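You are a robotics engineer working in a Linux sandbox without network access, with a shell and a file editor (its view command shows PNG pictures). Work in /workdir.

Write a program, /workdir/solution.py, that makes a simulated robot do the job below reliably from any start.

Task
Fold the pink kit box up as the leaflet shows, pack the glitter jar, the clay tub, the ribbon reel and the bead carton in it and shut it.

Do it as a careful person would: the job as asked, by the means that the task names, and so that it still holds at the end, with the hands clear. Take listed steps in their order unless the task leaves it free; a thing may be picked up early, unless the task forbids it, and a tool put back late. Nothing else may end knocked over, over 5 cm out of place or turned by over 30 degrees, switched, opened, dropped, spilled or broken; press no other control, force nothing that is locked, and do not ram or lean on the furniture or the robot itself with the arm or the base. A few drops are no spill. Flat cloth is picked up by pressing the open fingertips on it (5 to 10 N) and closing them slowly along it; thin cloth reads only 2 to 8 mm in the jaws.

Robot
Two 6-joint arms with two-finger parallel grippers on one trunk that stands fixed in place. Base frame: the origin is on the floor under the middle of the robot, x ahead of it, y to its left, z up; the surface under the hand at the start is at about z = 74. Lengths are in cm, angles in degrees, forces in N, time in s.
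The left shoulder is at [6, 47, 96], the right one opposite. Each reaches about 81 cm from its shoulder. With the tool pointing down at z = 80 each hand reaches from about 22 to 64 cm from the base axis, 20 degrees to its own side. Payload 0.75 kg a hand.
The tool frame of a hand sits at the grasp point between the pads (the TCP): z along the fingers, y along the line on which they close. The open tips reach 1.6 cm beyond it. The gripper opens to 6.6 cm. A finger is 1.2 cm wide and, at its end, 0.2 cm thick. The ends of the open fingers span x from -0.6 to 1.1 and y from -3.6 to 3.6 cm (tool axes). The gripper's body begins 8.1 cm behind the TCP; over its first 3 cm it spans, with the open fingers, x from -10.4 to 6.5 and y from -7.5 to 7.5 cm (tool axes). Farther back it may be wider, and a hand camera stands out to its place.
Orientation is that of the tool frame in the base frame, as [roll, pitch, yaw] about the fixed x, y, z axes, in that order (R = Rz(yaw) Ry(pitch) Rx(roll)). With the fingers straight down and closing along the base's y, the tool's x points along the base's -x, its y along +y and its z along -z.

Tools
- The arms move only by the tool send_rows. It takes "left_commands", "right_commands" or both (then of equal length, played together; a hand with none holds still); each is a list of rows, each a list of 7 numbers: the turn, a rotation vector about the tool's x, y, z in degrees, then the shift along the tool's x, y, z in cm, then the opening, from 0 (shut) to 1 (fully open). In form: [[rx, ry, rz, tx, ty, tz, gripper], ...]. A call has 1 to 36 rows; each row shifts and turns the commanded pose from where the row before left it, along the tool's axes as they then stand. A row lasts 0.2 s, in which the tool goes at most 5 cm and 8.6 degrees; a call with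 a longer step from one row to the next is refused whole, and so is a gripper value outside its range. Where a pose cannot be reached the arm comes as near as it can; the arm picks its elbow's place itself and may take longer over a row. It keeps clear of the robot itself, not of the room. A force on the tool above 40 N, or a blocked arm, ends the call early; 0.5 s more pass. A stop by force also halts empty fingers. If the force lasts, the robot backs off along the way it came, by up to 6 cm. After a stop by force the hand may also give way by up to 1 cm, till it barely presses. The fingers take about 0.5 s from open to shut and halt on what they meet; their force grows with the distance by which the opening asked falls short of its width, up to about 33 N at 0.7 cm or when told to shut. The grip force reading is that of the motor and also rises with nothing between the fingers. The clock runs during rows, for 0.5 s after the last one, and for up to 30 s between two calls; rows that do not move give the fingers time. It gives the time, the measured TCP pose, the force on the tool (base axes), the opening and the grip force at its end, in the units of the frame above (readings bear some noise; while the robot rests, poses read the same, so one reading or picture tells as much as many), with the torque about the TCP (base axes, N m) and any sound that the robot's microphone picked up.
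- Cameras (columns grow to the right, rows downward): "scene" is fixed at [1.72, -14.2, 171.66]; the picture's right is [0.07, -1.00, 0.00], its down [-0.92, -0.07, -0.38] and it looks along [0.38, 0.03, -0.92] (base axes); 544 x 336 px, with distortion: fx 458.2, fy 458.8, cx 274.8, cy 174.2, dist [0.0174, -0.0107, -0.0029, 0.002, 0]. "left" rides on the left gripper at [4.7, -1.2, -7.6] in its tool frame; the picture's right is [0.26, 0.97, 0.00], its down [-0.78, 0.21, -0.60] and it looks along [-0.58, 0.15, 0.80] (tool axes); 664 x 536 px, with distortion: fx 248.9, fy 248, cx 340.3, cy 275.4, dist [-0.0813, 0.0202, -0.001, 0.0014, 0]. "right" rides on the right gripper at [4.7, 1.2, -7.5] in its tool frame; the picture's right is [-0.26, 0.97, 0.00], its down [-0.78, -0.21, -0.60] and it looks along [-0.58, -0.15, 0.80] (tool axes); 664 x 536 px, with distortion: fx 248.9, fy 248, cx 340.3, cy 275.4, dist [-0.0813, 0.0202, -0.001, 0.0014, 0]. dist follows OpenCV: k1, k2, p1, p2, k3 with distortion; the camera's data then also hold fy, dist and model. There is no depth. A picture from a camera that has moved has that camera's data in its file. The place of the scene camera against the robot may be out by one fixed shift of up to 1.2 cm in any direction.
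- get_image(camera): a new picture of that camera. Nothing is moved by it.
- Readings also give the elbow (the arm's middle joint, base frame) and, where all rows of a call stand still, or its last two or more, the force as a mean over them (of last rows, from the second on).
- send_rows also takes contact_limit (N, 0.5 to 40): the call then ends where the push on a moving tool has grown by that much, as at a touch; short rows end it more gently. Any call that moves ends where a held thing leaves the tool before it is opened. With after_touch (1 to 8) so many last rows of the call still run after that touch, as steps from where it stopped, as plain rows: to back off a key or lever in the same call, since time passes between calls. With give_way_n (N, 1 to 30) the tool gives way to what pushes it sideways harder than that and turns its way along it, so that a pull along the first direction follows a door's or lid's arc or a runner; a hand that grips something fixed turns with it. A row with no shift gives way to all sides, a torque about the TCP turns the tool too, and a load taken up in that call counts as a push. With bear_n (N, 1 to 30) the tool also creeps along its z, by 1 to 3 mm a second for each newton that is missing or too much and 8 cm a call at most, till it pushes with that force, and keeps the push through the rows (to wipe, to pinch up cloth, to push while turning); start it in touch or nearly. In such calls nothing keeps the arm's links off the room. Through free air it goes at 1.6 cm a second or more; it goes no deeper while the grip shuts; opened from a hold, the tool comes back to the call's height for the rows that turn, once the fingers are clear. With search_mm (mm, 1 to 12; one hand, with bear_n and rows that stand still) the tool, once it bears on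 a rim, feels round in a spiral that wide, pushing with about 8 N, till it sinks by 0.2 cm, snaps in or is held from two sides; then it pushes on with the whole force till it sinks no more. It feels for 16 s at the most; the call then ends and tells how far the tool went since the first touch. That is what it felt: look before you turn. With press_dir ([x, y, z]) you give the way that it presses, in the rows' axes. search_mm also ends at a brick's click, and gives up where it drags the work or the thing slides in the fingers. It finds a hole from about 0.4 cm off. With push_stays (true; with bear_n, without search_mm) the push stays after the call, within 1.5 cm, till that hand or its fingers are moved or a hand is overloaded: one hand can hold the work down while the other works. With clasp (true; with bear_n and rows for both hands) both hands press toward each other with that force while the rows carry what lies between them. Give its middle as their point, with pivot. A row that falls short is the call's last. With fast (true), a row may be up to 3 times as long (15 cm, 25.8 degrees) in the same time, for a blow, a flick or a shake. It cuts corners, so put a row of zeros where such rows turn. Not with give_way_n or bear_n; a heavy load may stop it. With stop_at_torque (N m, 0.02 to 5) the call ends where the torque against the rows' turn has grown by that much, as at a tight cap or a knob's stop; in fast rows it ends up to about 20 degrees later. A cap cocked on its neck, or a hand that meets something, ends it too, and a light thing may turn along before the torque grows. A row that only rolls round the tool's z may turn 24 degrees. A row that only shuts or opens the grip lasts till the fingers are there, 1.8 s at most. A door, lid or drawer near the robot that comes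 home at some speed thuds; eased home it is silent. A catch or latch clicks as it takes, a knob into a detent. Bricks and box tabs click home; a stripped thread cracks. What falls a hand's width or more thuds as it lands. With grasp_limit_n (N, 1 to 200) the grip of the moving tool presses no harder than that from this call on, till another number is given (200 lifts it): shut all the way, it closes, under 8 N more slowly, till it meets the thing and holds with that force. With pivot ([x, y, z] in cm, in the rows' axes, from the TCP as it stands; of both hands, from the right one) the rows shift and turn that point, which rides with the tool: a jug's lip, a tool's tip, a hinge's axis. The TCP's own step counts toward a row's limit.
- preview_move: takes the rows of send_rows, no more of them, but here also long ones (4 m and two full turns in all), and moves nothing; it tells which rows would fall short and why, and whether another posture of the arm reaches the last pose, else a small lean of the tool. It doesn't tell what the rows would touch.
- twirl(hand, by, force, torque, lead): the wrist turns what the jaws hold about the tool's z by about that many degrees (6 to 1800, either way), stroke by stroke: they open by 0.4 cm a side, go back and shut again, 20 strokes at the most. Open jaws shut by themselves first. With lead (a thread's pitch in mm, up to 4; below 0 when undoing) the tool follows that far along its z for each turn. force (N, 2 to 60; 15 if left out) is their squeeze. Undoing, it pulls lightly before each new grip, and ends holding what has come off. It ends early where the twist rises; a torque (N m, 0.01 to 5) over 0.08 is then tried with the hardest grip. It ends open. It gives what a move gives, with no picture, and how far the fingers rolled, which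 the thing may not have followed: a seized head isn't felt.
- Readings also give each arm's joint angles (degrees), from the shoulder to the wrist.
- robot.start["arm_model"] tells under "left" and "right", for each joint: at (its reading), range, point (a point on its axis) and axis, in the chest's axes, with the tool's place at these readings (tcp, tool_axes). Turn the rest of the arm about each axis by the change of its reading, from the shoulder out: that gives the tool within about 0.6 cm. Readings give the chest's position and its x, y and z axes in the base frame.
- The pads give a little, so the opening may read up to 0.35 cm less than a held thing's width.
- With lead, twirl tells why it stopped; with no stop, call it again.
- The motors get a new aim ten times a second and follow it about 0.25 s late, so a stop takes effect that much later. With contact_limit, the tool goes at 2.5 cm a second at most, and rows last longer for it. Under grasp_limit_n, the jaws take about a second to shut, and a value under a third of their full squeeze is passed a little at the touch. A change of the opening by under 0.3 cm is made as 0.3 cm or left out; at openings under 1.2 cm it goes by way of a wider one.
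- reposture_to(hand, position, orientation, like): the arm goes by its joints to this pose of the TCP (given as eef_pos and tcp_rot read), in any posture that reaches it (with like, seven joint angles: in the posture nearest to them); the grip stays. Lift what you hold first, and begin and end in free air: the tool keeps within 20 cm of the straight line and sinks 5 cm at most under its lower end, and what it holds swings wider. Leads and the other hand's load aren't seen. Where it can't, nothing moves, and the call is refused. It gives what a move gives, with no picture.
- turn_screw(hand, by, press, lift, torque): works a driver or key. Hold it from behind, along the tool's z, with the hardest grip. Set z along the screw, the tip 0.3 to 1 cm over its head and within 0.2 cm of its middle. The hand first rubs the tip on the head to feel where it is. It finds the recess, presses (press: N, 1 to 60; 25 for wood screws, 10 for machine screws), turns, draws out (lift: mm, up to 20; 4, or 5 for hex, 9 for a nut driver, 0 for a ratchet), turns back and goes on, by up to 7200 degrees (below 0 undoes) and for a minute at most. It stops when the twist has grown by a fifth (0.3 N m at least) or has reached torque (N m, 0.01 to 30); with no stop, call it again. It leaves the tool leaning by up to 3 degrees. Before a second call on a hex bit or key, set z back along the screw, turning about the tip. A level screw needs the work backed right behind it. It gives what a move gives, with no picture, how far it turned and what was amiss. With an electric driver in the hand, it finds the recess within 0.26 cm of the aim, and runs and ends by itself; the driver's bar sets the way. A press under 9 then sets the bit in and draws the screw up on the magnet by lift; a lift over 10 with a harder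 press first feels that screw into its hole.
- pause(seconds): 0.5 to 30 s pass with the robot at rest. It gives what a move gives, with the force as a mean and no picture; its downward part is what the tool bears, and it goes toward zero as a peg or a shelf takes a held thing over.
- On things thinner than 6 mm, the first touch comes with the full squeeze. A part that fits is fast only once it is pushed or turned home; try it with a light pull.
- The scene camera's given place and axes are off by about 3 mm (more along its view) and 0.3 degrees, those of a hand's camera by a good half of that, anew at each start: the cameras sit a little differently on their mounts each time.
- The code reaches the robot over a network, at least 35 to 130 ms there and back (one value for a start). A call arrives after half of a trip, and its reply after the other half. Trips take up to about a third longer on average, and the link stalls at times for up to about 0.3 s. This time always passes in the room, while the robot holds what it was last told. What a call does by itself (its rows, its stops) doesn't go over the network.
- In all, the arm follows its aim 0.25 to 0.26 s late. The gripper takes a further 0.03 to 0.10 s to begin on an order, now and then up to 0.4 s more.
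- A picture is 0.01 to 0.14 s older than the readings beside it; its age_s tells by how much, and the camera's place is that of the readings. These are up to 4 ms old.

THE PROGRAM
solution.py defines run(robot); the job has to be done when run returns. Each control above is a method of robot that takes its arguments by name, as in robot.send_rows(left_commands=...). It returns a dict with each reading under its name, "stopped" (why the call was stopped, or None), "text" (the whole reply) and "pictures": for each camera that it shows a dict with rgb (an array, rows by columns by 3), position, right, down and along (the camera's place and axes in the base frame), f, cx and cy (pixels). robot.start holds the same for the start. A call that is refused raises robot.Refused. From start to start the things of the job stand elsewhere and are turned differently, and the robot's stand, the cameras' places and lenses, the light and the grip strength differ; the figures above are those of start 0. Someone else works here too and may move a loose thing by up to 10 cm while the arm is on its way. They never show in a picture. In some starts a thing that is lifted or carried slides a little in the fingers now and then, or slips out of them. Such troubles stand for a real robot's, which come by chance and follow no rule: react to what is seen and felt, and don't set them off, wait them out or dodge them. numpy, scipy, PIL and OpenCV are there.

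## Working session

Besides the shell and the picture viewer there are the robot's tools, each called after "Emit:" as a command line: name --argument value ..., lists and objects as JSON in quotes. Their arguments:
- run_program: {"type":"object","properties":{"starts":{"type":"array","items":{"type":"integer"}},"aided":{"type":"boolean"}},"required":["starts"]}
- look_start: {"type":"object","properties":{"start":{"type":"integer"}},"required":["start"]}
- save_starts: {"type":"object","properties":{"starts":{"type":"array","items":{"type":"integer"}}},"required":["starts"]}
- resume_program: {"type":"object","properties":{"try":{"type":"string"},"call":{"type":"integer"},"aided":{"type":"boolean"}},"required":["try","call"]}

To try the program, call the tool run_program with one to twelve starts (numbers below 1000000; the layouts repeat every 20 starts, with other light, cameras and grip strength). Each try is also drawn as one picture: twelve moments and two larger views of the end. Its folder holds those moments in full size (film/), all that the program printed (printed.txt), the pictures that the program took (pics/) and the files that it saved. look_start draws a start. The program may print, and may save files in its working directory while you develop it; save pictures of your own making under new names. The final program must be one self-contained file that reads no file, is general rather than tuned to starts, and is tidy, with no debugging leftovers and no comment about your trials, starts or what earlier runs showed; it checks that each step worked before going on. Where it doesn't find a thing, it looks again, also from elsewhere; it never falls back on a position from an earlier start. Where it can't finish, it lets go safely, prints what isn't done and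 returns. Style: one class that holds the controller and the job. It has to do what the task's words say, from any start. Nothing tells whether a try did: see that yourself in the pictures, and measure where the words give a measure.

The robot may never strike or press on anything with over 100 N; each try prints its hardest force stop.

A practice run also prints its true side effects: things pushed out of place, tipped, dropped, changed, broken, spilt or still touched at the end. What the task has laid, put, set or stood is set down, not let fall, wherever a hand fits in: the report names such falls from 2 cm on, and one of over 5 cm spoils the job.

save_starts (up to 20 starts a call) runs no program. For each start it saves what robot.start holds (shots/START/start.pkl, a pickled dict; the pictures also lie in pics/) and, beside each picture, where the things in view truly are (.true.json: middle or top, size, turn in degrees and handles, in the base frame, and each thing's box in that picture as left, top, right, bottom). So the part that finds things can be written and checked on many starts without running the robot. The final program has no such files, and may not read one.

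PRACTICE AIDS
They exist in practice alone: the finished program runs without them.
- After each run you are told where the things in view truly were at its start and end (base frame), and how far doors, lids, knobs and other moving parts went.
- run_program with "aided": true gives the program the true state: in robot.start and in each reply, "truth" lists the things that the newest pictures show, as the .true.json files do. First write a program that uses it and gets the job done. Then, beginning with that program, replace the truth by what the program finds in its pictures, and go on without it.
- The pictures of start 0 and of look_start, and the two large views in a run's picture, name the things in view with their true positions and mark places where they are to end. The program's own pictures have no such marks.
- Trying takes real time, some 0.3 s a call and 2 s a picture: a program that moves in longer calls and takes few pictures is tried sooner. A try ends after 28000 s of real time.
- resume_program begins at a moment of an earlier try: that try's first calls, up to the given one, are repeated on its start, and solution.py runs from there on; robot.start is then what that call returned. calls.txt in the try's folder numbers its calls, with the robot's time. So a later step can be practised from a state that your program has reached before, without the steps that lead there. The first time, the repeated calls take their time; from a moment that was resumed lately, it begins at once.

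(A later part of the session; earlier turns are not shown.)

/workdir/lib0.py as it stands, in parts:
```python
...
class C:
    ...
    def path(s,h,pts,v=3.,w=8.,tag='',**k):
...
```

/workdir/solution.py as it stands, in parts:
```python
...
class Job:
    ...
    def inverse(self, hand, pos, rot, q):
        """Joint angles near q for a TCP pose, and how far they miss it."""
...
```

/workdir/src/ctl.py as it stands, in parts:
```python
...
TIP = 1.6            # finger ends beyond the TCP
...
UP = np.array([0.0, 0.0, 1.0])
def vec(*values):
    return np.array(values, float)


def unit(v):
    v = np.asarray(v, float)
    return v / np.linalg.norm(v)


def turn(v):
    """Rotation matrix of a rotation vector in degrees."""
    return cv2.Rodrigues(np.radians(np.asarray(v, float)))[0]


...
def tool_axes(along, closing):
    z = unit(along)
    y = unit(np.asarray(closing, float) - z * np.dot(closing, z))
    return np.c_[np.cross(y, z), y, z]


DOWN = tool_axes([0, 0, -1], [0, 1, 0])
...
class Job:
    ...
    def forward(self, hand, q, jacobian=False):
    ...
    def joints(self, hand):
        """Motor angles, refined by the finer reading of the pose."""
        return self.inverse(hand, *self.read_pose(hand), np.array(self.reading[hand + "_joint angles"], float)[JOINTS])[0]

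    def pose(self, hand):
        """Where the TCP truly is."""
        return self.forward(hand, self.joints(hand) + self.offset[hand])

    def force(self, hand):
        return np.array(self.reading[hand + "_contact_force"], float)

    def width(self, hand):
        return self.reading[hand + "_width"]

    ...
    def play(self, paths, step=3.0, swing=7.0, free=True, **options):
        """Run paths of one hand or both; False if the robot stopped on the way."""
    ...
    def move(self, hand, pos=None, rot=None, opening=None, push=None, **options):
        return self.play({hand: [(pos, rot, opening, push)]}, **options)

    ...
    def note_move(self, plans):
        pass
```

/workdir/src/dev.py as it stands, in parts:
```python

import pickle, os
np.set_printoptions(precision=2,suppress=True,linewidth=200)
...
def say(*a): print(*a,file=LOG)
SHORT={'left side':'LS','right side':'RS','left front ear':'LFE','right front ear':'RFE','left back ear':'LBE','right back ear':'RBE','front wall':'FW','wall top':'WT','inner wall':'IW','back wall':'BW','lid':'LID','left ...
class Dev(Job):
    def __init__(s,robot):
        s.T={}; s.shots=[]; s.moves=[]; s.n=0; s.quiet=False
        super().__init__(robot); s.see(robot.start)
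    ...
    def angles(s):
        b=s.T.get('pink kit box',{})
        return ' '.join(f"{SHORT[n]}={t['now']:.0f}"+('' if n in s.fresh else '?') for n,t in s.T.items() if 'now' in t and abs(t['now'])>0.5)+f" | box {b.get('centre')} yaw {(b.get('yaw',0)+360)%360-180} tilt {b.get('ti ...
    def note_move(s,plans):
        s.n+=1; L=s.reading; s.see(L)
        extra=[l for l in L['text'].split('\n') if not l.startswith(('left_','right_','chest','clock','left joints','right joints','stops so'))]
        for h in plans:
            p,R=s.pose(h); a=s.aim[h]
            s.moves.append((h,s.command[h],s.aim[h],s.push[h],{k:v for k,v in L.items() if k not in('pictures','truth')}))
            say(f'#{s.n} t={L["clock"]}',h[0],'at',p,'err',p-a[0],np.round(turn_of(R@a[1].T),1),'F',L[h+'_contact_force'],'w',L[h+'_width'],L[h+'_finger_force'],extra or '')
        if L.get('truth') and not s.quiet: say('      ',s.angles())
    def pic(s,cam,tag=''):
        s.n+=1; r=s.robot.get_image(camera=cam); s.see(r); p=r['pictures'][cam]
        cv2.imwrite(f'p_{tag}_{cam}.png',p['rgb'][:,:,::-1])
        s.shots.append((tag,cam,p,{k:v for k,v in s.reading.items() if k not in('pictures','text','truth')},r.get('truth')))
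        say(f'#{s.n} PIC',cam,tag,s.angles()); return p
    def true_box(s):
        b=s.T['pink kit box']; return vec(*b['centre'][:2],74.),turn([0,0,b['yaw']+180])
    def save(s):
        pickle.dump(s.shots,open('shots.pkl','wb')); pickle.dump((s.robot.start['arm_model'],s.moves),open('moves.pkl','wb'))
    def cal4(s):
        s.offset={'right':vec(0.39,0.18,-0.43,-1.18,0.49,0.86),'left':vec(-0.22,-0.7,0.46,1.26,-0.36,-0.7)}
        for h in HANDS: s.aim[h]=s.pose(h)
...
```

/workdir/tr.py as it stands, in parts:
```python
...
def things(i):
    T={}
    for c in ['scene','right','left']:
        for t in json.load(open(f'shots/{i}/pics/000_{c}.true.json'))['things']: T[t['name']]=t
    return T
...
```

View /workdir/v/a.png

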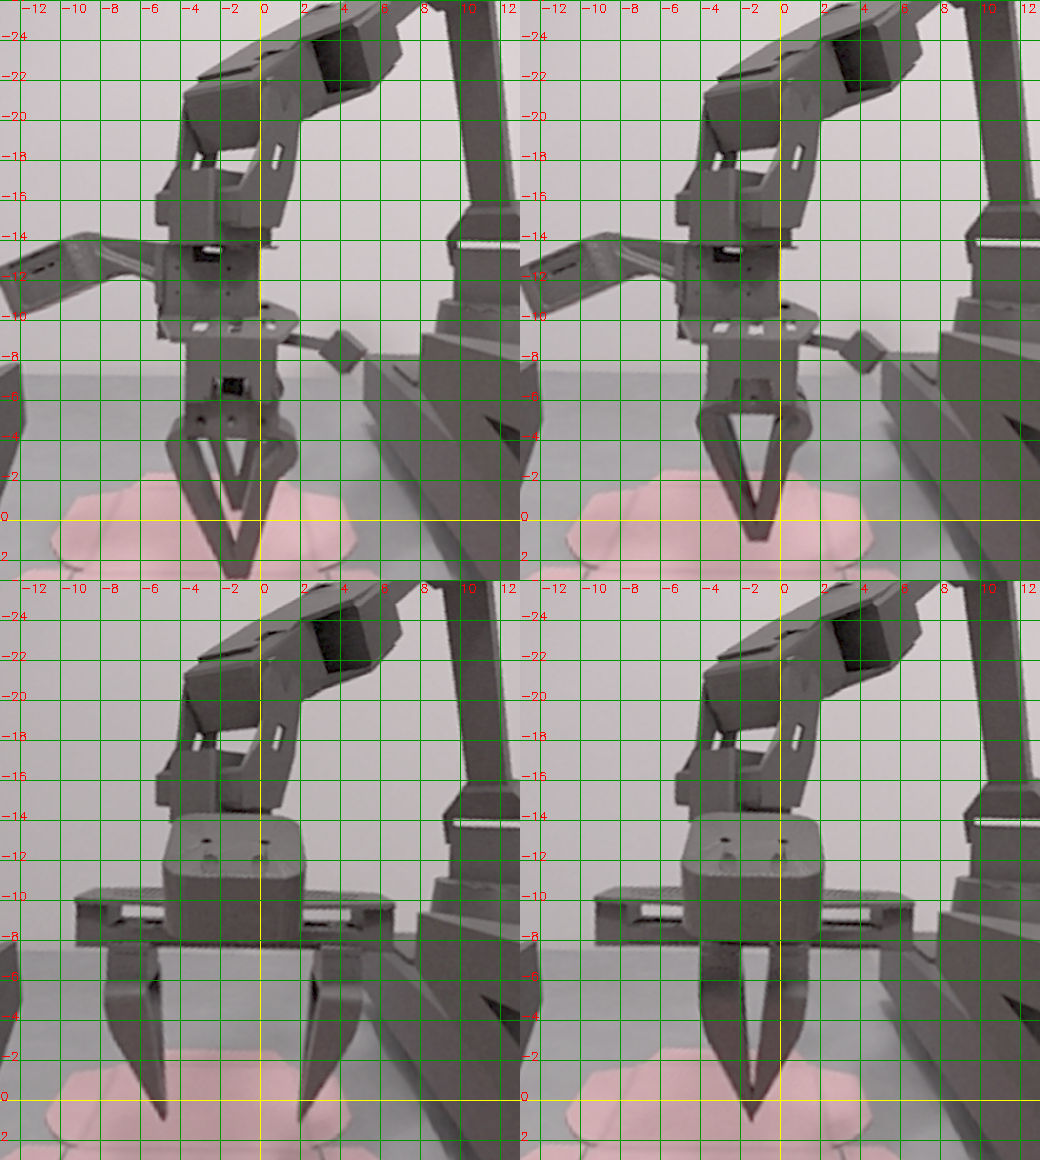

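```bash
cd /workdir; cat > ex.py <<'E'
def torques(c,h):
    q=c.joints(h); jac=c.forward(h,q,True)[2]
    return np.degrees(jac[:3]).T@c.force(h)/100+jac[3:].T@np.array(c.reading[h+'_ft_torque'])
def pinch(c,h,edge,out,L,lim,amax,press=12,a0=-3,swing=5,inset=6.0,flip=1,tag='',short=0.5,lift=0.):
    # lift: height of the contact above the hinge
    o,B=c.true_box(); u=B@vec(*out,0); ax=np.cross(u,UP); e=o+B@vec(*edge,0)
    base=e-u*inset; d=inset-L
    def at(z,ang,w):
        R=turn(ax*ang)@tool_axes(-UP,u*flip)
        return base+UP*z+R@vec(0,flip*w/2,-TIP),R,w
    P=[0,0,-press]
    c.move(h,*at(5,a0,6.6)); c.move(h,*at(.8,a0,6.6),step=1)
    c.move(h,*at(.3,a0,6.6),push=P,free=False,step=.3)
    c.move(h,*at(.3,a0,inset)[:2],inset-short,push=P,free=False,grasp_limit_n=lim,step=.1)
    w0=c.width(h); res=[]
    for lo,hi in zip([0]+amax[:-1],amax):
        st=[]
        for th in np.arange(lo+swing,hi+.1,swing):
            t=np.radians(th); x,z=d+L*np.cos(t)-lift*np.sin(t),L*np.sin(t)+lift*np.cos(t)
            w=np.sqrt(x*x+z*z-lift**2); ang=np.degrees(np.arctan2(z-.3,x)-np.arctan2(lift,w))
            st.append((*at(.3,ang,w)[:2],w-short,P))
        c.play({h:st},free=False,swing=8)
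        res.append((c.angles().split('|')[0],c.width(h),c.reading[h+'_finger_force'],float(c.force(h)[2])))
    p,R=c.aim[h]
    c.play({h:[(p+UP*0.8+u*.3,R,c.grip[h]),(p+UP*1.0+u*.3,R,6.6),(p+UP*5+u*2,tool_axes(-UP,u*flip))]},free=False)
    say('TRIAL',tag,lim,press,short,'w0',w0,res,'after',c.angles())
def pin(c,h,xy,along,opening=5.,press=18):
    o,B=c.true_box(); z=B@unit(along); R=tool_axes(z,np.cross(z,UP)); tip=o+B@vec(*xy,.3)
    c.move(h,tip-z*TIP+[0,0,7],R,opening); c.move(h,tip-z*TIP+[0,0,1.2],step=1.5)
    c.move(h,tip-z*TIP+[0,0,.4],push=[0,0,-press],step=.3,free=False)
def unpin(c,h):
    c.move(h,c.aim[h][0]+UP*7,free=False)
E
cat > e.py <<'E'
def exp(c):
    c.cal4(); c.move('left',[30,25,95],DOWN); c.move('right',[25,-48,100],DOWN); c.pic('scene','s')
    pinch(c,'right',(10.8,-12.53),(0,-1),5.15,4,[65],press=12,flip=-1,inset=6.2,tag='ear',short=.6)
    b=np.radians(c.T['left back ear']['now'])
    pinch(c,'right',(12.97,-7.35-2.6*np.cos(b)),(1,0),4.32,12,[15,30,45,60],press=20,flip=-1,inset=6.0,tag='side',short=.7,lift=2.2*np.sin(b))
    c.pic('right','a')
    if c.T['left side']['now']<12: return
    pin(c,'left',(-3,1),(0,-1,-.9))
    h='right'; y=-1
    for top in (75,90,110,130,150,165):
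        o,B=c.true_box(); a0=c.T['left side']['now']
        R=B@tool_axes([0,0,-1],[-1,0,0]); w=4.5
        def at(x,z): return o+B@vec(x,y,z)+R@vec(0,w/2,-TIP)
        def arc(a):
            t=np.radians(a); e=np.interp(a,[20,90],[1.5,1.0])
            return at(8.65+4.5*np.cos(t)+.15*np.sin(t),max(.3,.15+4.5*np.sin(t)-e)) if a<=90 else at(8.65+3.5*np.cos(t)+.15*np.sin(t),.15+3.5*np.sin(t)-.15*np.cos(t))
        if top==75:
            c.move(h,arc(a0)+B@[.8,0,6],R,w); c.move(h,arc(a0)+B@[.8,0,0],step=1.5)
        c.play({h:[(arc(a),None,None,B@vec(-2*np.sin(np.radians(a)),0,2*np.cos(np.radians(a)))) for a in list(np.arange(a0,top,8))+[top]]},free=False)
        a1=c.T['left side']['now']; tq=torques(c,h); p=c.pose(h)[0]; c.pic('left',f't{top}')
        lo=max(20,top*.45-10)
        c.play({h:[(arc(a),) for a in np.arange(top,lo,-12)]+[(arc(lo)+B@[.5,0,0],)]},free=False)
        say('TRIAL',top,a1,'torques',tq,'Fx',-tq[0]/(p[1]+47)*100,torques(c,h),c.angles())
    c.reading=c.robot.pause(seconds=25); c.note_move({h:0})
    c.move(h,c.aim[h][0]+UP*8); unpin(c,'left'); c.pic('left','z'); c.pic('right','z')
E
cat > mk <<'E'
#!/bin/bash
cd /workdir; cat src/ctl.py src/dev.py ex.py ${1:-e.py} > solution.py; python3 -m py_compile solution.py
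E
./mk
```

```text
(no output)
```

Emit:
run_program --starts '[4]' --aided true

```text
start 4: the program crashed; ended at 12 s after 7 calls; force stops 0; side effects: kit box left side is still touched; kit box left back ear is still touched; picture: runs/012_start4/film.png
truly, at the start (base frame, cm): pink kit box middle [35.5, -13.9, 74.1], turned -180.0 degrees; glitter jar middle [39.1, 19.3, 76.5], turned -94.0 degrees; pink kit box inside top [35.5, -14.1, 74.3], turned -180.0 degrees; clay tub middle [38.5, 11.3, 76.4], turned -94.0 degrees; ribbon reel middle [29.1, 20.0, 75.9], turned -94.0 degrees; bead carton middle [28.5, 12.1, 76.0], turned -94.0 degrees; kit goods board middle [33.8, 15.7, 74.4], turned -94.0 degrees; pink kit box right side middle [24.6, -14.0, 74.1], turned to 0.0 degrees (shut 90.0, open 0.0); pink kit box right front ear middle [24.5, -3.8, 74.1], turned to -0.0 degrees (shut 90.0, open 0.0); pink kit box front wall middle [35.4, -4.0, 74.1], turned to -0.0 degrees (shut 90.0, open 0.0); pink kit box inner wall middle [35.4, 1.2, 74.1], turned to 0.0 degrees (shut 90.0, open 0.0); pink kit box wall top middle [35.4, -1.4, 74.1], turned to -0.0 degrees (shut 90.0, open 0.0); pink kit box right back ear middle [24.6, -23.8, 74.1], turned to 0.0 degrees (shut 90.0, open 0.0); pink kit box back wall middle [35.5, -23.8, 74.1], turned to -0.0 degrees (shut 90.0, open 0.0); pink kit box left side middle [46.4, -13.8, 74.1], turned to 0.0 degrees (shut 90.0, open 0.0); pink kit box left front ear middle [46.3, -3.6, 74.1], turned to -0.0 degrees (shut 90.0, open 0.0)
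truly, at the end (base frame, cm): pink kit box middle [35.5, -14.0, 74.2], turned -180.0 degrees; glitter jar middle [39.1, 19.3, 76.5], turned -94.0 degrees; pink kit box inside top [35.5, -14.1, 74.3], turned -180.0 degrees; clay tub middle [38.5, 11.3, 76.4], turned -94.0 degrees; ribbon reel middle [29.1, 20.0, 75.9], turned -94.0 degrees; bead carton middle [28.5, 12.1, 76.0], turned -94.0 degrees; pink kit box left back ear middle [46.5, -23.8, 74.2], turned to 0.1 degrees (shut 90.0, open 0.0); pink kit box left side middle [46.5, -13.9, 74.1], turned to -0.0 degrees (shut 90.0, open 0.0); pink kit box left lid wing middle [45.6, -33.5, 74.2], turned to 0.0 degrees (shut 90.0, open 0.0); pink kit box back wall middle [35.6, -23.9, 74.2], turned to 0.0 degrees (shut 90.0, open 0.0); pink kit box lid middle [35.6, -33.3, 74.2], turned to -0.0 degrees (shut 90.0, open 0.0); pink kit box left front ear middle [46.4, -3.7, 74.2], turned to 0.0 degrees (shut 90.0, open 0.0); leaflet middle [65.4, -17.8, 87.3], turned -89.0 degrees; pink kit box right back ear middle [24.7, -23.9, 74.2], turned to 0.0 degrees (shut 90.0, open 0.0); pink kit box lid flap middle [35.7, -42.2, 74.2], turned to 0.0 degrees (shut 90.0, open 0.0); pink kit box front wall middle [35.5, -4.0, 74.2], turned to 0.0 degrees (shut 90.0, open 0.0)
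truly, parts that move: pink kit box right side turns from 90 (shut) to 0 (open) degrees: 0 at the start, 0 to 0 on the way, 0 at the end; pink kit box right front ear turns from 90 (shut) to 0 (open) degrees: -0 at the start, -0 to -0 on the way, -0 at the end; pink kit box front wall turns from 90 (shut) to 0 (open) degrees: -0 at the start, -0 to -0 on the way, 0 at the end; pink kit box inner wall turns from 90 (shut) to 0 (open) degrees: 0 at the start, 0 to 0 on the way, 0 at the end; pink kit box wall top turns from 90 (shut) to 0 (open) degrees: -0 at the start, -0 to -0 on the way, -0 at the end; pink kit box right back ear turns from 90 (shut) to 0 (open) degrees: 0 at the start, 0 to 0 on the way, 0 at the end; pink kit box back wall turns from 90 (shut) to 0 (open) degrees: -0 at the start, -0 to -0 on the way, 0 at the end; pink kit box left side turns from 90 (shut) to 0 (open) degrees: 0 at the start, 0 to 0 on the way, -0 at the end
Traceback (most recent call last):
  File "solution.py", line 252, in run
    try: exp(c)
         ~~~^^^
  File "solution.py", line 288, in exp
    pinch(c,'right',(10.8,-12.53),(0,-1),5.15,4,[65],press=12,flip=-1,inset=6.2,tag='ear',short=.6)
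    ~~~~~^^^^^^^^^^^^^^^^^^^^^^^^^^^^^^^^^^^^^^^^^^^^^^^^^^^^^^^^^^^^^^^^^^^^^^^^^^^^^^^^^^^^^^^^^^
  File "solution.py", line 275, in pinch
    c.play({h:st},free=False,swing=8)
    ~~~~~~^^^^^^^^^^^^^^^^^^^^^^^^^^^
  File "solution.py", line 173, in play
    plans = {h: self.rows_for(h, self.interpolate(h, stops, step, swing)) for h, stops in paths.items()}
                ~~~~~~~~~~~~~^^^^^^^^^^^^^^^^^^^^^^^^^^^^^^^^^^^^^^^^^^^^
  File "solution.py", line 152, in rows_for
    raise Unfinished(f"the {hand} hand cannot reach {np.round(pos, 1)} {np.round(motor)}")
<run_path>.Unfinished: the right hand cannot reach [ 46.3 -20.6  77.5] [ 46.  72.  39. -35. 110.  46.]
```

```bash
cd /workdir; ./lg 012 | cut -c1-230 | sed 's/tilt 0//' 
```

```text
#1 t=1.6 l at [30. 24.79 95.26] err [0. -0.21 0.26] [-0.5 -0.2 -0.2] F [4.5 -4.1 -0.2] w 6.61 0.1 ||| box [35.5 -13.9 74.1] yaw 0.0 
#2 t=5.0 r at [24.88 -47.82 100.07] err [-0.12 0.18 0.07] [1.2 -0.6 -0.2] F [2.2 -0.3 2.3] w 6.61 0.0 ||| box [35.5 -13.9 74.1] yaw 0.0 
#3 PIC scene s | box [35.5 -13.9 74.1] yaw 0.0 
#4 t=8.5 r at [46.25 -23.48 80.2 ] err [-0.05 0.13 -0.23] [-0.2 0.2 0.3] F [-3.0 -2.1 1.4] w 6.61 0.0 ||| box [35.5 -13.9 74.1] yaw 0.0 
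#5 t=10.0 r at [46.23 -23.28 76.24] err [-0.07 0.33 0.01] [0.1 -0.1 0.2] F [0.9 0.7 1.4] w 6.61 0.0 ||| box [35.5 -13.9 74.1] yaw 0.0 
#6 t=11.0 r at [46.03 -23.42 75.74] err [-0.27 0.19 0.01] [-0.4 0.2 0.6] F [-1.9 -1.8 19.8] w 6.61 0.1 ||| box [35.5 -13.9 74.2] yaw 0.0 
#7 t=12.0 r at [46.07 -23.35 75.74] err [-0.23 0.06 0. ] [-0.5 0.5 0.7] F [-7.4 -5.2 18.5] w 6.27 2.3 ||| box [35.5 -14.0 74.2] yaw 0.0 
```

```bash
cd /workdir; cat > dry.py <<'E'
import pickle,sys,os,copy,numpy as np
os.makedirs('/tmp/dry',exist_ok=True)
src=open('/workdir/solution.py').read(); start=pickle.load(open(f'/workdir/shots/{sys.argv[1]}/start.pkl','rb'))
sys.path.insert(0,'/workdir'); import tr
T=tr.things(int(sys.argv[1])); os.chdir('/tmp/dry'); G={}; exec(compile(src,'/workdir/solution.py','exec'),G)
from scipy.spatial.transform import Rotation as Rot
for n in G['SHORT']:
    T['pink kit box '+n]=dict(name='pink kit box '+n,now=float(sys.argv[2]) if sys.argv[2:] else 30.)
class Refused(Exception): pass
class R:
    Refused=Refused
    def __init__(s):
        s.start=start; start['truth']=list(T.values()); s.r=dict(start); s.J=G['Job'](s); s.q={h:s.J.joints(h) for h in ('left','right')}; s.r['stopped']=None; s.r['text']=''
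    def send_rows(s,**k):
        s.r=dict(s.r); n=0
        for h in ('left','right'):
            if h+'_commands' not in k: continue
            p=np.array(s.r[h+'_eef_pos'],float); M=G['from_rpy'](s.r[h+'_tcp_rot']); n=len(k[h+'_commands'])
            for row in k[h+'_commands']:
                p=p+M@np.array(row[3:6]); M=M@G['turn'](row[:3]); s.q[h]=s.J.inverse(h,p,M,s.q[h])[0]
            s.r[h+'_eef_pos']=p; s.r[h+'_tcp_rot']=Rot.from_matrix(M).as_euler('xyz',degrees=True); s.r[h+'_width']=row[6]*6.6
            s.r[h+'_joint angles']=np.insert(s.q[h],2,0)
        s.r['clock']+=n*.2+.5
        return s.r
    def get_image(s,camera): return s.r
    def pause(s,seconds): return s.r
G['run'](R()); print('dry ok')
E
python3 - <<'E'
import re
s=open('/workdir/ex.py').read()
s=s.replace("short=0.5,lift=0.):","short=0.5,lift=0.,most=30,side=0):").replace("R=turn(ax*ang)@tool_axes(-UP,u*flip)","R=turn(ax*ang)@turn(u*side)@tool_axes(-UP,u*flip)")
s=s.replace("            st.append((*at(.3,ang,w)[:2],w-short,P))","            if ang>most: ang=most; w=x*np.cos(np.radians(most))+(z-.3)*np.sin(np.radians(most))\n            st.append((*at(.3,ang,w)[:2],w-short,P))")
open('/workdir/ex.py','w').write(s)
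s=open('/workdir/e.py').read().replace("tag='ear',short=.6)","tag='ear',short=.6,most=28,side=8)").replace("lift=2.2*np.sin(b))","lift=2.2*np.sin(b),most=40)")
open('/workdir/e.py','w').write(s)
E
./mk; python3 dry.py 4; python3 -c "
import pickle;s=pickle.load(open('/workdir/shots/4/start.pkl','rb'));print(s['arm_model']['right'])"
```

```text
dry ok
{'at': [60.55, 16.21, 0.0, 66.7, 0.05, 98.03, 60.27], 'range': [[-175.0, 175.0], [-104.0, 70.0], [0.0, 0.0], [2.0, 178.0], [-175.0, 175.0], [-105.0, 126.0], [-175.0, 175.0]], 'point': [[6.0, -47.0, -4.8], [6.0, -47.0, 0.0], [6.0, -47.0, 0.0], [12.93, -34.73, 27.15], [22.69, -17.45, 29.62], [27.56, -8.8, 30.85], [27.47, -8.95, 20.38]], 'axis': [[0.0, 0.0, 1.0], [-0.8708, 0.4916, 0.0], [0.0, 0.0, 0.0], [-0.8708, 0.4916, 0.0], [0.4879, 0.8641, 0.1235], [-0.8709, 0.4915, 0.0009], [-0.0088, -0.0138, -0.9999]], 'slides': [False, False, False, False, False, False, False], 'tcp': [27.4, -9.08, 10.88], 'tool_axes': [[-1.0, -0.0041, 0.008], [-0.0043, 0.9999, -0.0137], [-0.008, -0.0138, -0.9999]]}
```

Emit:
run_program --starts '[4]' --aided true

```text
start 4: the program ran to its end; ended at 114 s after 47 calls; force stops 0; side effects: none; picture: runs/013_start4/film.png
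truly, at the start (base frame, cm): pink kit box middle [35.5, -13.9, 74.1], turned -180.0 degrees; glitter jar middle [39.1, 19.3, 76.5], turned -94.0 degrees; pink kit box inside top [35.5, -14.1, 74.3], turned -180.0 degrees; clay tub middle [38.5, 11.3, 76.4], turned -94.0 degrees; ribbon reel middle [29.1, 20.0, 75.9], turned -94.0 degrees; bead carton middle [28.5, 12.1, 76.0], turned -94.0 degrees; kit goods board middle [33.8, 15.7, 74.4], turned -94.0 degrees; pink kit box right side middle [24.6, -14.0, 74.1], turned to 0.0 degrees (shut 90.0, open 0.0); pink kit box right front ear middle [24.5, -3.8, 74.1], turned to -0.0 degrees (shut 90.0, open 0.0); pink kit box front wall middle [35.4, -4.0, 74.1], turned to -0.0 degrees (shut 90.0, open 0.0); pink kit box inner wall middle [35.4, 1.2, 74.1], turned to 0.0 degrees (shut 90.0, open 0.0); pink kit box wall top middle [35.4, -1.4, 74.1], turned to -0.0 degrees (shut 90.0, open 0.0); pink kit box right back ear middle [24.6, -23.8, 74.1], turned to 0.0 degrees (shut 90.0, open 0.0); pink kit box back wall middle [35.5, -23.8, 74.1], turned to -0.0 degrees (shut 90.0, open 0.0); pink kit box left side middle [46.4, -13.8, 74.1], turned to 0.0 degrees (shut 90.0, open 0.0); pink kit box left front ear middle [46.3, -3.6, 74.1], turned to -0.0 degrees (shut 90.0, open 0.0)
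truly, at the end (base frame, cm): pink kit box middle [30.8, -14.4, 74.2], turned 171.0 degrees; glitter jar middle [39.1, 19.3, 76.5], turned -94.0 degrees; pink kit box inside top [30.7, -14.6, 74.3], turned 171.0 degrees; clay tub middle [38.5, 11.3, 76.4], turned -94.0 degrees; ribbon reel middle [29.1, 20.0, 75.9], turned -94.0 degrees; bead carton middle [28.5, 12.1, 76.0], turned -94.0 degrees; pink kit box front wall middle [32.3, -4.6, 74.2], turned to 0.2 degrees (shut 90.0, open 0.0); pink kit box left side middle [40.5, -15.9, 76.1], turned to 57.0 degrees (shut 90.0, open 0.0); pink kit box wall top middle [32.7, -2.0, 74.2], turned to -0.1 degrees (shut 90.0, open 0.0); pink kit box right side middle [20.0, -12.7, 74.2], turned to 0.0 degrees (shut 90.0, open 0.0); pink kit box left back ear middle [38.4, -25.5, 76.4], turned to 16.8 degrees (shut 90.0, open 0.0); pink kit box inner wall middle [33.1, 0.5, 74.2], turned to -0.0 degrees (shut 90.0, open 0.0); pink kit box left front ear middle [42.1, -5.9, 76.0], turned to -0.1 degrees (shut 90.0, open 0.0); pink kit box right front ear middle [21.6, -2.6, 74.2], turned to 0.2 degrees (shut 90.0, open 0.0); pink kit box back wall middle [29.2, -24.2, 74.2], turned to 0.0 degrees (shut 90.0, open 0.0); pink kit box right back ear middle [18.5, -22.4, 74.2], turned to 0.7 degrees (shut 90.0, open 0.0)
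truly, parts that move: pink kit box right side turns from 90 (shut) to 0 (open) degrees: 0 at the start, 0 to 0 on the way, 0 at the end; pink kit box right front ear turns from 90 (shut) to 0 (open) degrees: -0 at the start, -0 to 0.2 on the way, 0.2 at the end; pink kit box front wall turns from 90 (shut) to 0 (open) degrees: -0 at the start, -0 to 0.3 on the way, 0.2 at the end; pink kit box inner wall turns from 90 (shut) to 0 (open) degrees: 0 at the start, 0 to 0 on the way, -0 at the end; pink kit box wall top turns from 90 (shut) to 0 (open) degrees: -0 at the start, -0.1 to -0 on the way, -0.1 at the end; pink kit box right back ear turns from 90 (shut) to 0 (open) degrees: 0 at the start, 0 to 9.5 on the way, 0.7 at the end; pink kit box back wall turns from 90 (shut) to 0 (open) degrees: -0 at the start, -0.9 to 10.2 on the way, 0 at the end; pink kit box left side turns from 90 (shut) to 0 (open) degrees: 0 at the start, 0 to 100 on the way, 57 at the end
```

```bash
cd /workdir; ./lg 013 4 | cut -c1-260 | sed 's/tilt 0//' 
```

```text
#4 t=8.3 r at [45.96 -23.38 80.18] err [-0.12 0.23 -0.23] [0.1 -0. 0.2] F [-2.1 -1.7 2.0] w 6.61 0.0 ||| box [35.5 -13.9 74.1] yaw 0.0 
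#5 t=9.9 r at [45.85 -23.29 76.09] err [-0.23 0.32 -0.12] [0.1 0.1 0.2] F [0.9 0.8 2.6] w 6.61 0.1 ||| box [35.5 -13.9 74.1] yaw 0.0 
#6 t=10.8 r at [45.75 -23.35 75.83] err [-0.33 0.26 0.12] [-0.5 0.5 0.5] F [-3.5 -2.0 21.2] w 6.61 0.1 ||| box [35.5 -13.9 74.1] yaw 0.0 
#7 t=11.8 r at [45.82 -23.44 75.82] err [-0.26 -0.03 0.1 ] [-0.6 1. 0.4] F [-9.1 -7.1 19.8] w 6.3 3.1 ||| box [35.5 -14.0 74.2] yaw 0.0 
#8 t=29.4 r at [46.08 -21.76 77.17] err [-0. -0.11 0.32] [1.1 1.8 -0.9] F [-8.0 -10.3 22.9] w 6.02 2.8 ||LBE=36 | box [35.9 -13.6 74.2] yaw 0.0 
#9 t=31.4 r at [45.92 -23.51 81.39] err [-0.16 0.14 -0.45] [-1.1 0.2 0.2] F [6.4 3.4 -1.9] w 6.61 0.1 ||LBE=17 | box [35.9 -13.5 74.2] yaw 0.0 
TRIAL ear 4 12 0.6 w0 6.3 [('LBE=36 ' 6.02 2.8 22.9)] after LBE=17 | box [35.9 -13.5 74.2] yaw 0.0 
#10 t=34.6 r at [46.28 -23.02 80.52] err [0.03 0.32 0.1 ] [-0.1 -0.1 -0. ] F [-3.2 -2.6 1.0] w 6.61 0.1 ||LBE=17 | box [35.9 -13.5 74.2] yaw 0.0 
#11 t=36.2 r at [46.07 -23.07 76.32] err [-0.18 0.27 0.1 ] [-0.3 0.2 0.7] F [-0.8 -0.1 1.6] w 6.61 0.1 ||LBE=17 | box [35.9 -13.5 74.2] yaw 0.0 
#12 t=37.2 r at [46.02 -23.17 75.71] err [-0.23 0.17 -0.01] [-0.4 -0.1 1. ] F [-2.3 -0.3 28.7] w 6.47 0.1 ||LBE=17 | box [35.9 -13.5 74.2] yaw 0.0 
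#13 t=38.4 r at [46.06 -23.19 75.75] err [0.11 0.15 0.01] [0.1 -0.6 0.9] F [6.1 2.9 14.2] w 6.13 9.5 ||LS=1 LBE=16 | box [36.1 -13.5 74.2] yaw 0.0 
#14 t=39.7 r at [45.52 -23.33 76.27] err [-0.05 0.01 -0.02] [0.2 0.3 0.1] F [6.1 2.5 14.7] w 5.99 9.3 ||RBE=2 BW=2 LS=13 LBE=23 | box [36.0 -13.5 74.4] yaw -1.0 tilt 2
#15 t=40.9 r at [44.99 -23.49 76.75] err [-0.08 -0.15 -0. ] [0.8 0.8 -1.5] F [8.7 3.1 12.7] w 5.68 8.4 ||RBE=6 BW=7 LS=27 LBE=29 | box [36.0 -13.6 75.1] yaw -1.0 tilt 7
#16 t=42.1 r at [44.42 -23.65 77.03] err [-0.02 -0.3 -0.03] [2. 1.2 -3. ] F [9.3 3.3 9.8] w 4.98 5.6 ||RBE=8 BW=9 LS=40 LBE=30 | box [35.8 -13.7 75.3] yaw -1.0 tilt 9
#17 t=43.4 r at [44.04 -23.73 77.13] err [0.31 -0.39 0.01] [2.9 1.6 -3.2] F [9.4 0.9 17.9] w 4.37 7.8 ||RBE=10 BW=10 LS=47 LBE=31 | box [35.5 -13.7 75.5] yaw -1.0 tilt 10
#18 t=45.5 r at [45.52 -22.99 82.12] err [-0.21 0.36 0.01] [-0.2 -0.3 1. ] F [-4.6 -2.7 1.6] w 6.61 0.1 ||RBE=10? LS=20 LBE=17 | box [33.8 -13.6 74.2] yaw 0.0 
TRIAL side 12 20 0.7 w0 6.13 [('RBE=2 BW=2 LS=13 LBE=23 ' 5.99 9.3 14.7) ('RBE=6 BW=7 LS=27 LBE=29 ' 5.68 8.4 12.7) ('RBE=8 BW=9 LS=40 LBE=30 ' 4.98 5.6 9.8) ('RBE=10 BW=10 LS=47 LBE=31 ' 4.37 7.8 17.9)] after RBE=10? LS=20 LBE=17 | box [33.8 -13.6 74.2] yaw 0
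#19 PIC right a RBE=10? LS=20 LBE=17 | box [33.8 -13.6 74.2] yaw 0.0 
#20 t=49.8 l at [30.79 -11.49 82.16] err [-0.01 -0.08 -0.21] [0.4 -0. -0.2] F [-2.5 4.2 2.4] w 4.9 0.1 ||RBE=1 LS=20 LBE=17 | box [33.8 -13.6 74.2] yaw 0.0 
#21 t=51.1 l at [30.88 -11.28 76.61] err [0.08 0.13 0.04] [0.4 0.1 0.4] F [-2.9 4.6 3.3] w 4.9 0.0 ||RBE=1 LS=20 LBE=17 | box [33.8 -13.6 74.2] yaw 0.0 
#22 t=52.5 l at [31.02 -11.26 75.89] err [0.22 0.15 0.12] [0.7 -0.8 -0.4] F [-1.4 3.0 21.4] w 4.9 0.1 ||RBE=1 LS=20 LBE=17 | box [33.8 -13.6 74.1] yaw 0.0 
#23 t=54.1 r at [45.18 -14.46 81.88] err [-0.1 0.14 -0.02] [-0.5 -0.2 0.1] F [-5.0 -3.3 0.5] w 4.51 0.0 ||RBE=1 LS=20 LBE=17 | box [33.8 -13.6 74.1] yaw 0.0 
#24 t=55.6 r at [45.05 -14.43 76.04] err [-0.23 0.17 0.14] [-0.1 -0.2 0.5] F [-0.4 -1.3 2.7] w 4.51 0.6 ||RBE=1 LS=20 LBE=17 | box [33.8 -13.6 74.1] yaw 0.0 
#25 t=57.8 r at [41.66 -14.84 78.86] err [0.15 -0.24 -0.13] [0. 0.4 -0.5] F [9.5 3.8 -3.1] w 4.56 2.0 ||RBE=1 LS=70 LBE=17 | box [33.7 -13.8 74.1] yaw -1.0 
#26 PIC left t75 RBE=1 LS=70 LBE=17 | box [33.7 -13.8 74.1] yaw -1.0 
#27 t=59.6 r at [44.61 -14.34 75.95] err [-0.27 0.26 -0.14] [-0.3 -0.1 0.7] F [-4.4 -3.0 2.0] w 4.51 0.1 ||RBE=1 LS=33 LBE=17 | box [33.7 -13.8 74.1] yaw -1.0 
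TRIAL 75 70.1 torques [-1.73 -0.1 -2.73 -0.54 -1.86 0.03] Fx 5.373948432087164 [0.29 -0.1 1.3 0.07 0.91 -0.01] RBE=1 LS=33 LBE=17 | box [33.7 -13.8 74.1] yaw -1.0 
#28 t=62.0 r at [40.24 -15.04 78.83] err [0. -0.13 -0.42] [0.1 0.6 -0.1] F [8.6 6.1 -5.1] w 4.56 2.1 ||RBE=1 LS=89 LBE=17 | box [33.7 -13.8 74.1] yaw -1.0 
#29 PIC left t90 RBE=1 LS=89 LBE=17 | box [33.7 -13.8 74.1] yaw -1.0 
#30 t=63.9 r at [44.15 -14.74 76.65] err [-0.38 0.25 0.04] [-0.3 0.1 0.7] F [-3.8 -3.9 1.4] w 4.51 0.0 ||RBE=1 LS=44 LBE=17 | box [33.7 -13.8 74.1] yaw -1.0 
TRIAL 90 88.9 torques [-0.61 0.7 -2.6 -0.26 -1.98 -0.05] Fx 1.905515821801867 [-0.28 0.21 1.5 -0.05 0.94 0.02] RBE=1 LS=44 LBE=17 | box [33.7 -13.8 74.1] yaw -1.0 
#31 t=66.5 r at [39.49 -15.25 78.65] err [0.46 -0.36 -0.44] [0.2 0.4 -0.5] F [9.9 4.3 -3.8] w 4.59 3.1 ||RBE=1 LS=97 LBE=17 | box [33.4 -14.0 74.1] yaw -2.0 
#32 PIC left t110 RBE=1 LS=97 LBE=17 | box [33.4 -14.0 74.1] yaw -2.0 
#33 t=68.6 r at [43.77 -14.8 77.19] err [-0.38 0.18 -0.06] [-0.4 -0. 0.5] F [-4.8 -3.8 0.8] w 4.51 0.2 ||RBE=1 LS=49 LBE=17 | box [33.4 -14.0 74.1] yaw -2.0 
TRIAL 110 97.0 torques [-1.68 0.08 -2.89 -0.64 -1.94 -0.02] Fx 5.29429138625052 [0.13 0.61 1.91 0. 1.08 -0.02] RBE=1 LS=49 LBE=17 | box [33.4 -14.0 74.1] yaw -2.0 
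#34 t=71.5 r at [38.85 -15.59 78.79] err [1.22 -0.44 0.26] [0.9 -0.7 -1.1] F [10.4 3.2 -0.5] w 4.62 4.1 ||RBE=1 LS=97 LBE=17 | box [32.9 -14.2 74.2] yaw -4.0 
#35 PIC left t130 RBE=1 LS=97 LBE=17 | box [32.9 -14.2 74.2] yaw -4.0 
#36 t=73.8 r at [43.11 -15.15 77.73] err [-0.24 0.2 -0.09] [-0.3 -0.3 0.7] F [-4.9 -3.5 1.0] w 4.51 0.1 ||RBE=1 LS=53 LBE=17 | box [32.8 -14.2 74.1] yaw -4.0 
TRIAL 130 97.3 torques [-2.24 -1.66 -3.88 -0.73 -2.16 0.03] Fx 7.136359898756852 [0.23 0.48 1.85 0.09 1.07 0.03] RBE=1 LS=53 LBE=17 | box [32.8 -14.2 74.1] yaw -4.0 
#37 t=77.2 r at [38.29 -16.02 78.36] err [2.12 -0.58 0.73] [1.1 -1.8 -2. ] F [11.2 0.5 8.9] w 4.65 4.9 ||RBE=1 LS=98 LBE=17 | box [32.4 -14.4 74.2] yaw -6.0 
#38 PIC left t150 RBE=1 LS=98 LBE=17 | box [32.4 -14.4 74.2] yaw -6.0 
#39 t=79.7 r at [41.97 -15.64 78.22] err [-0.18 0.21 -0.09] [-0.1 -0. 0.4] F [-4.2 -2.9 0.0] w 4.51 0.0 ||RBE=1 LS=56 LBE=17 | box [32.1 -14.5 74.1] yaw -6.0 
TRIAL 150 97.6 torques [-3.33 -5.59 -5.55 -1.18 -1.88 0.02] Fx 10.753988454041425 [0.31 0.8 1.8 0.04 0.91 -0.04] RBE=1 LS=56 LBE=17 | box [32.1 -14.5 74.1] yaw -6.0 
#40 t=83.3 r at [37.52 -16.45 77.92] err [2.48 -0.64 1.12] [1.3 -2.2 -2. ] F [13.0 0.7 10.5] w 4.68 6.2 ||RBE=1 BW=-1 LS=100 LBE=17 | box [31.7 -14.6 74.2] yaw -7.0 
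#41 PIC left t165 RBE=1 BW=-1 LS=100 LBE=17 | box [31.7 -14.6 74.2] yaw -7.0 
#42 t=86.0 r at [40.71 -16.23 78.58] err [-0.22 0.2 -0.04] [-0.3 -0. 0.5] F [-5.3 -3.4 1.6] w 4.51 0.0 ||RBE=1 LS=57 LBE=17 | box [30.9 -14.6 74.1] yaw -9.0 
TRIAL 165 100.0 torques [-3.83 -6.5 -6.5 -1.3 -2.19 0.08] Fx 12.543523173815657 [0.49 0.17 1.82 0.07 1.07 -0.04] RBE=1 LS=57 LBE=17 | box [30.9 -14.6 74.1] yaw -9.0 
#43 t=111.7 r at [40.82 -16.14 78.53] err [-0.12 0.29 -0.09] [-0.2 0.1 0.5] F [-1.2 -0.5 1.5] w 4.51 0.1 ||RBE=1 LS=57 LBE=17 | box [30.9 -14.6 74.1] yaw -9.0 
#44 t=112.8 r at [40.7 -16.41 85.99] err [-0.24 0.03 -0.63] [-0.5 0.3 0.5] F [0.7 0.3 -2.3] w 4.51 0.1 ||RBE=1 LS=57 LBE=17 | box [30.9 -14.6 74.1] yaw -9.0 
#45 t=114.1 l at [30.55 -10.84 81.15] err [-0.25 0.57 -1.62] [1.4 0.3 -0.9] F [2.0 -2.8 -3.8] w 4.9 0.0 ||RBE=1 LS=57 LBE=17 | box [30.8 -14.4 74.2] yaw -9.0 
#46 PIC left z RBE=1 LS=57 LBE=17 | box [30.8 -14.4 74.2] yaw -9.0 
#47 PIC right z RBE=1 LS=57 LBE=17 | box [30.8 -14.4 74.2] yaw -9.0 
```

```bash
cd /workdir; python3 - <<'E'
s=open('src/dev.py').read()
s=s.replace("s.shots=[]; s.moves=[];","s.shots=[]; s.moves=[]; s.states={};")
s=s.replace("        if L.get('truth') and not s.quiet","        s.keep()\n        if L.get('truth') and not s.quiet")
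s=s.replace("        say(f'#{s.n} PIC',cam,tag,s.angles()); return p","        s.keep(); say(f'#{s.n} PIC',cam,tag,s.angles()); return p")
s=s.replace("    def save(s):\n","""    def keep(s):
        s.states[s.n]=copy.deepcopy({k:v for k,v in s.__dict__.items() if k not in('robot','reading','shots','moves','states')})
    def restore(s,run,n):
        s.__dict__.update(pickle.load(open(glob.glob(f'/workdir/runs/{run}*/states.pkl')[0],'rb'))[n])
    def save(s):
        pickle.dump(s.states,open('states.pkl','wb'))
""").replace("import pickle, os","import pickle, os, copy, glob")
open('src/dev.py','w').write(s)
E
cat >> ex.py <<'E'
def quick(c,h,edge,out,L,lim,top,press=12,a0=-3,swing=8,inset=6.2,flip=1,tag='',short=0.5,side=0,hold=0,**kw):
    o,B=c.true_box(); u=B@vec(*out,0); ax=np.cross(u,UP); e=o+B@vec(*edge,0)
    base=e-u*inset; d=inset-L
    def at(z,ang,w):
        R=turn(ax*ang)@turn(u*side)@tool_axes(-UP,u*flip)
        return base+UP*z+R@vec(0,flip*w/2,-TIP),R,w
    P=[0,0,-press]
    c.move(h,*at(4,a0,6.6)); c.move(h,*at(.8,a0,6.6),step=1)
    c.move(h,*at(.3,a0,6.6),push=P,free=False,step=.3)
    c.move(h,*at(.3,a0,inset)[:2],inset-short,push=P,free=False,grasp_limit_n=lim,step=.1)
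    w0=c.width(h); st=[]
    for th in np.arange(swing,top+.1,swing):
        t=np.radians(th); x,z=d+L*np.cos(t),L*np.sin(t); w=np.hypot(x,z); ang=np.degrees(np.arctan2(z-.3,x))
        st.append((*at(.3,ang,w)[:2],w-short,P))
    c.play({h:st},free=False,swing=8.4,**kw)
    res=(c.angles().split('|')[0],c.width(h),round(w,2),c.reading[h+'_finger_force'],float(c.force(h)[2]))
    p,R=c.aim[h]
    c.play({h:[(p+UP*0.8+u*.3,R,c.grip[h]),(p+UP*1.0+u*.3,R,6.6),(p+UP*5+u*2,tool_axes(-UP,u*flip))]},free=False)
    say('TRIAL',tag,lim,press,short,'w0',w0,res,'after',c.angles())
def sweep(c,h,key,hinge,out,L,tops,flip,w=4.5,side=0):
    for top in tops:
        o,B=c.true_box(); a0=c.T[key]['now']; u=B@vec(*out,0); H=o+B@vec(*hinge,0)
        R=turn(u*side)@tool_axes(-UP,u*flip)
        def at(x,z): return H+u*x+UP*z+R@vec(0,flip*w/2,-TIP)
        def arc(a):
            t=np.radians(a); e=np.interp(a,[20,90],[1.5,1.0])
            return at(L*np.cos(t)+.15*np.sin(t),max(.3,.15+L*np.sin(t)-e)) if a<=90 else at((L-1)*np.cos(t)+.15*np.sin(t),.15+(L-1)*np.sin(t)-.15*np.cos(t))
        if top==tops[0]:
            c.move(h,arc(a0)+u*.8+UP*6,R,w); c.move(h,arc(a0)+u*.8,step=1.5)
        c.play({h:[(arc(a),None,None,-2*u*np.sin(np.radians(a))+2*UP*np.cos(np.radians(a))) for a in list(np.arange(a0,top,12))+[top]]},free=False)
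        a1=c.T[key]['now']; c.pic('left' if h=='right' else 'right',f'{SHORT[key]}{top}')
        lo=max(20,a1*.6-18)
        c.play({h:[(arc(a),) for a in np.arange(top,lo,-15)]+[(arc(lo)+u*.5,)]},free=False)
        say('TRIAL',key,top,a1,c.angles())
    c.move(h,c.aim[h][0]+UP*8)
E
cat > e.py <<'E'
def exp(c):
    c.cal4(); c.move('left',[30,25,95],DOWN); c.move('right',[25,-48,100],DOWN); c.pic('scene','s')
    for lim,press,short,swing in ((4,20,1.0,10),(8,22,1.0,10),(8,22,1.0,5),(12,24,1.2,10)):
        quick(c,'right',(13.16,-2),(1,0),4.5,lim,50,press=press,flip=-1,tag='side',short=short,swing=swing)
        if c.T['left side']['now']>10: break
    if c.T['left side']['now']>10:
        pin(c,'left',(-3,1),(0,-1,-.9))
        sweep(c,'right','left side',(8.65,-1),(1,0),4.5,(110,130,150,165),-1)
        unpin(c,'left')
    else:
        quick(c,'right',(10.8,-12.53),(0,-1),5.15,4,40,press=14,flip=-1,tag='ear',short=1.,side=8,swing=10)
        pin(c,'left',(1,1),(0,-1,-.9))
        sweep(c,'right','left back ear',(10.8,-7.35),(0,-1),5.15,(90,110,130,150,165),-1,w=3)
        unpin(c,'left')
E
./mk; python3 dry.py 4;  python3 dry.py 4 5
```

```text
dry ok
dry ok
```

Emit:
run_program --starts '[4]' --aided true

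```text
start 4: the program ran to its end; ended at 90 s after 55 calls; force stops 0; side effects: none; picture: runs/014_start4/film.png
truly, at the start (base frame, cm): pink kit box middle [35.5, -13.9, 74.1], turned -180.0 degrees; glitter jar middle [39.1, 19.3, 76.5], turned -94.0 degrees; pink kit box inside top [35.5, -14.1, 74.3], turned -180.0 degrees; clay tub middle [38.5, 11.3, 76.4], turned -94.0 degrees; ribbon reel middle [29.1, 20.0, 75.9], turned -94.0 degrees; bead carton middle [28.5, 12.1, 76.0], turned -94.0 degrees; kit goods board middle [33.8, 15.7, 74.4], turned -94.0 degrees; pink kit box right side middle [24.6, -14.0, 74.1], turned to 0.0 degrees (shut 90.0, open 0.0); pink kit box right front ear middle [24.5, -3.8, 74.1], turned to -0.0 degrees (shut 90.0, open 0.0); pink kit box front wall middle [35.4, -4.0, 74.1], turned to -0.0 degrees (shut 90.0, open 0.0); pink kit box inner wall middle [35.4, 1.2, 74.1], turned to 0.0 degrees (shut 90.0, open 0.0); pink kit box wall top middle [35.4, -1.4, 74.1], turned to -0.0 degrees (shut 90.0, open 0.0); pink kit box right back ear middle [24.6, -23.8, 74.1], turned to 0.0 degrees (shut 90.0, open 0.0); pink kit box back wall middle [35.5, -23.8, 74.1], turned to -0.0 degrees (shut 90.0, open 0.0); pink kit box left side middle [46.4, -13.8, 74.1], turned to 0.0 degrees (shut 90.0, open 0.0); pink kit box left front ear middle [46.3, -3.6, 74.1], turned to -0.0 degrees (shut 90.0, open 0.0)
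truly, at the end (base frame, cm): pink kit box middle [33.8, -14.0, 74.2], turned 177.0 degrees; pink kit box inside top [33.7, -14.2, 74.3], turned 177.0 degrees; clay tub middle [38.5, 11.3, 76.4], turned -94.0 degrees; ribbon reel middle [29.1, 20.0, 75.9], turned -94.0 degrees; bead carton middle [28.5, 12.1, 76.0], turned -94.0 degrees; pink kit box left lid wing middle [42.6, -34.1, 74.1], turned to -0.0 degrees (shut 90.0, open 0.0); pink kit box front wall middle [34.3, -4.1, 74.2], turned to 0.1 degrees (shut 90.0, open 0.0); pink kit box left back ear middle [44.1, -24.5, 74.2], turned to 0.0 degrees (shut 90.0, open 0.0); pink kit box left side middle [44.7, -14.6, 74.2], turned to 0.0 degrees (shut 90.0, open 0.0); pink kit box wall top middle [34.5, -1.5, 74.2], turned to 0.0 degrees (shut 90.0, open 0.0); pink kit box back wall middle [33.2, -23.9, 74.2], turned to -0.0 degrees (shut 90.0, open 0.0); pink kit box right side middle [22.9, -13.4, 74.2], turned to 0.0 degrees (shut 90.0, open 0.0); pink kit box left front ear middle [45.2, -4.4, 74.2], turned to 0.0 degrees (shut 90.0, open 0.0); pink kit box inner wall middle [34.6, 1.0, 74.2], turned to -0.0 degrees (shut 90.0, open 0.0); pink kit box lid middle [32.7, -33.3, 74.2], turned to 0.0 degrees (shut 90.0, open 0.0); pink kit box right front ear middle [23.4, -3.2, 74.2], turned to 0.0 degrees (shut 90.0, open 0.0)
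truly, parts that move: pink kit box right side turns from 90 (shut) to 0 (open) degrees: 0 at the start, 0 to 0 on the way, 0 at the end; pink kit box right front ear turns from 90 (shut) to 0 (open) degrees: -0 at the start, -0 to -0 on the way, 0 at the end; pink kit box front wall turns from 90 (shut) to 0 (open) degrees: -0 at the start, -0 to 0.1 on the way, 0.1 at the end; pink kit box inner wall turns from 90 (shut) to 0 (open) degrees: 0 at the start, 0 to 0 on the way, -0 at the end; pink kit box wall top turns from 90 (shut) to 0 (open) degrees: -0 at the start, -0 to -0 on the way, 0 at the end; pink kit box right back ear turns from 90 (shut) to 0 (open) degrees: 0 at the start, 0 to 0 on the way, 0 at the end; pink kit box back wall turns from 90 (shut) to 0 (open) degrees: -0 at the start, -0 to -0 on the way, -0 at the end; pink kit box left side turns from 90 (shut) to 0 (open) degrees: 0 at the start, 0 to 0.6 on the way, 0 at the end
```

```bash
cd /workdir; grep TRIAL runs/014*/log.txt | cut -c1-260 | sed 's/tilt 0//' 
```

```text
TRIAL side 4 20 1.0 w0 6.13 (' ', 4.59, np.float64(5.74), 0.1, 12.9) after  | box [35.2, -14.0, 74.2] yaw 0.0 
TRIAL side 8 22 1.0 w0 5.71 (' ', 4.56, np.float64(5.74), 0.1, 16.2) after  | box [34.7, -14.0, 74.2] yaw -1.0 
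TRIAL side 8 22 1.0 w0 5.99 (' ', 4.62, np.float64(5.74), 0.0, 15.2) after  | box [34.3, -14.2, 74.2] yaw -2.0 
TRIAL side 12 24 1.2 w0 6.16 (' ', 4.65, np.float64(5.74), 0.0, 18.3) after  | box [34.0, -14.3, 74.2] yaw -3.0 
TRIAL ear 4 14 1.0 w0 6.24 (' ', 5.01, np.float64(5.99), 0.1, 20.6) after  | box [34.1, -14.5, 74.2] yaw -4.0 
TRIAL left back ear 90 0.1  | box [34.1, -14.5, 74.1] yaw -3.0 
TRIAL left back ear 110 0.0  | box [34.1, -14.5, 74.1] yaw -3.0 
TRIAL left back ear 130 0.0  | box [34.1, -14.5, 74.1] yaw -3.0 
TRIAL left back ear 150 0.0  | box [34.1, -14.5, 74.1] yaw -3.0 
TRIAL left back ear 165 0.0  | box [34.1, -14.5, 74.1] yaw -3.0 
```

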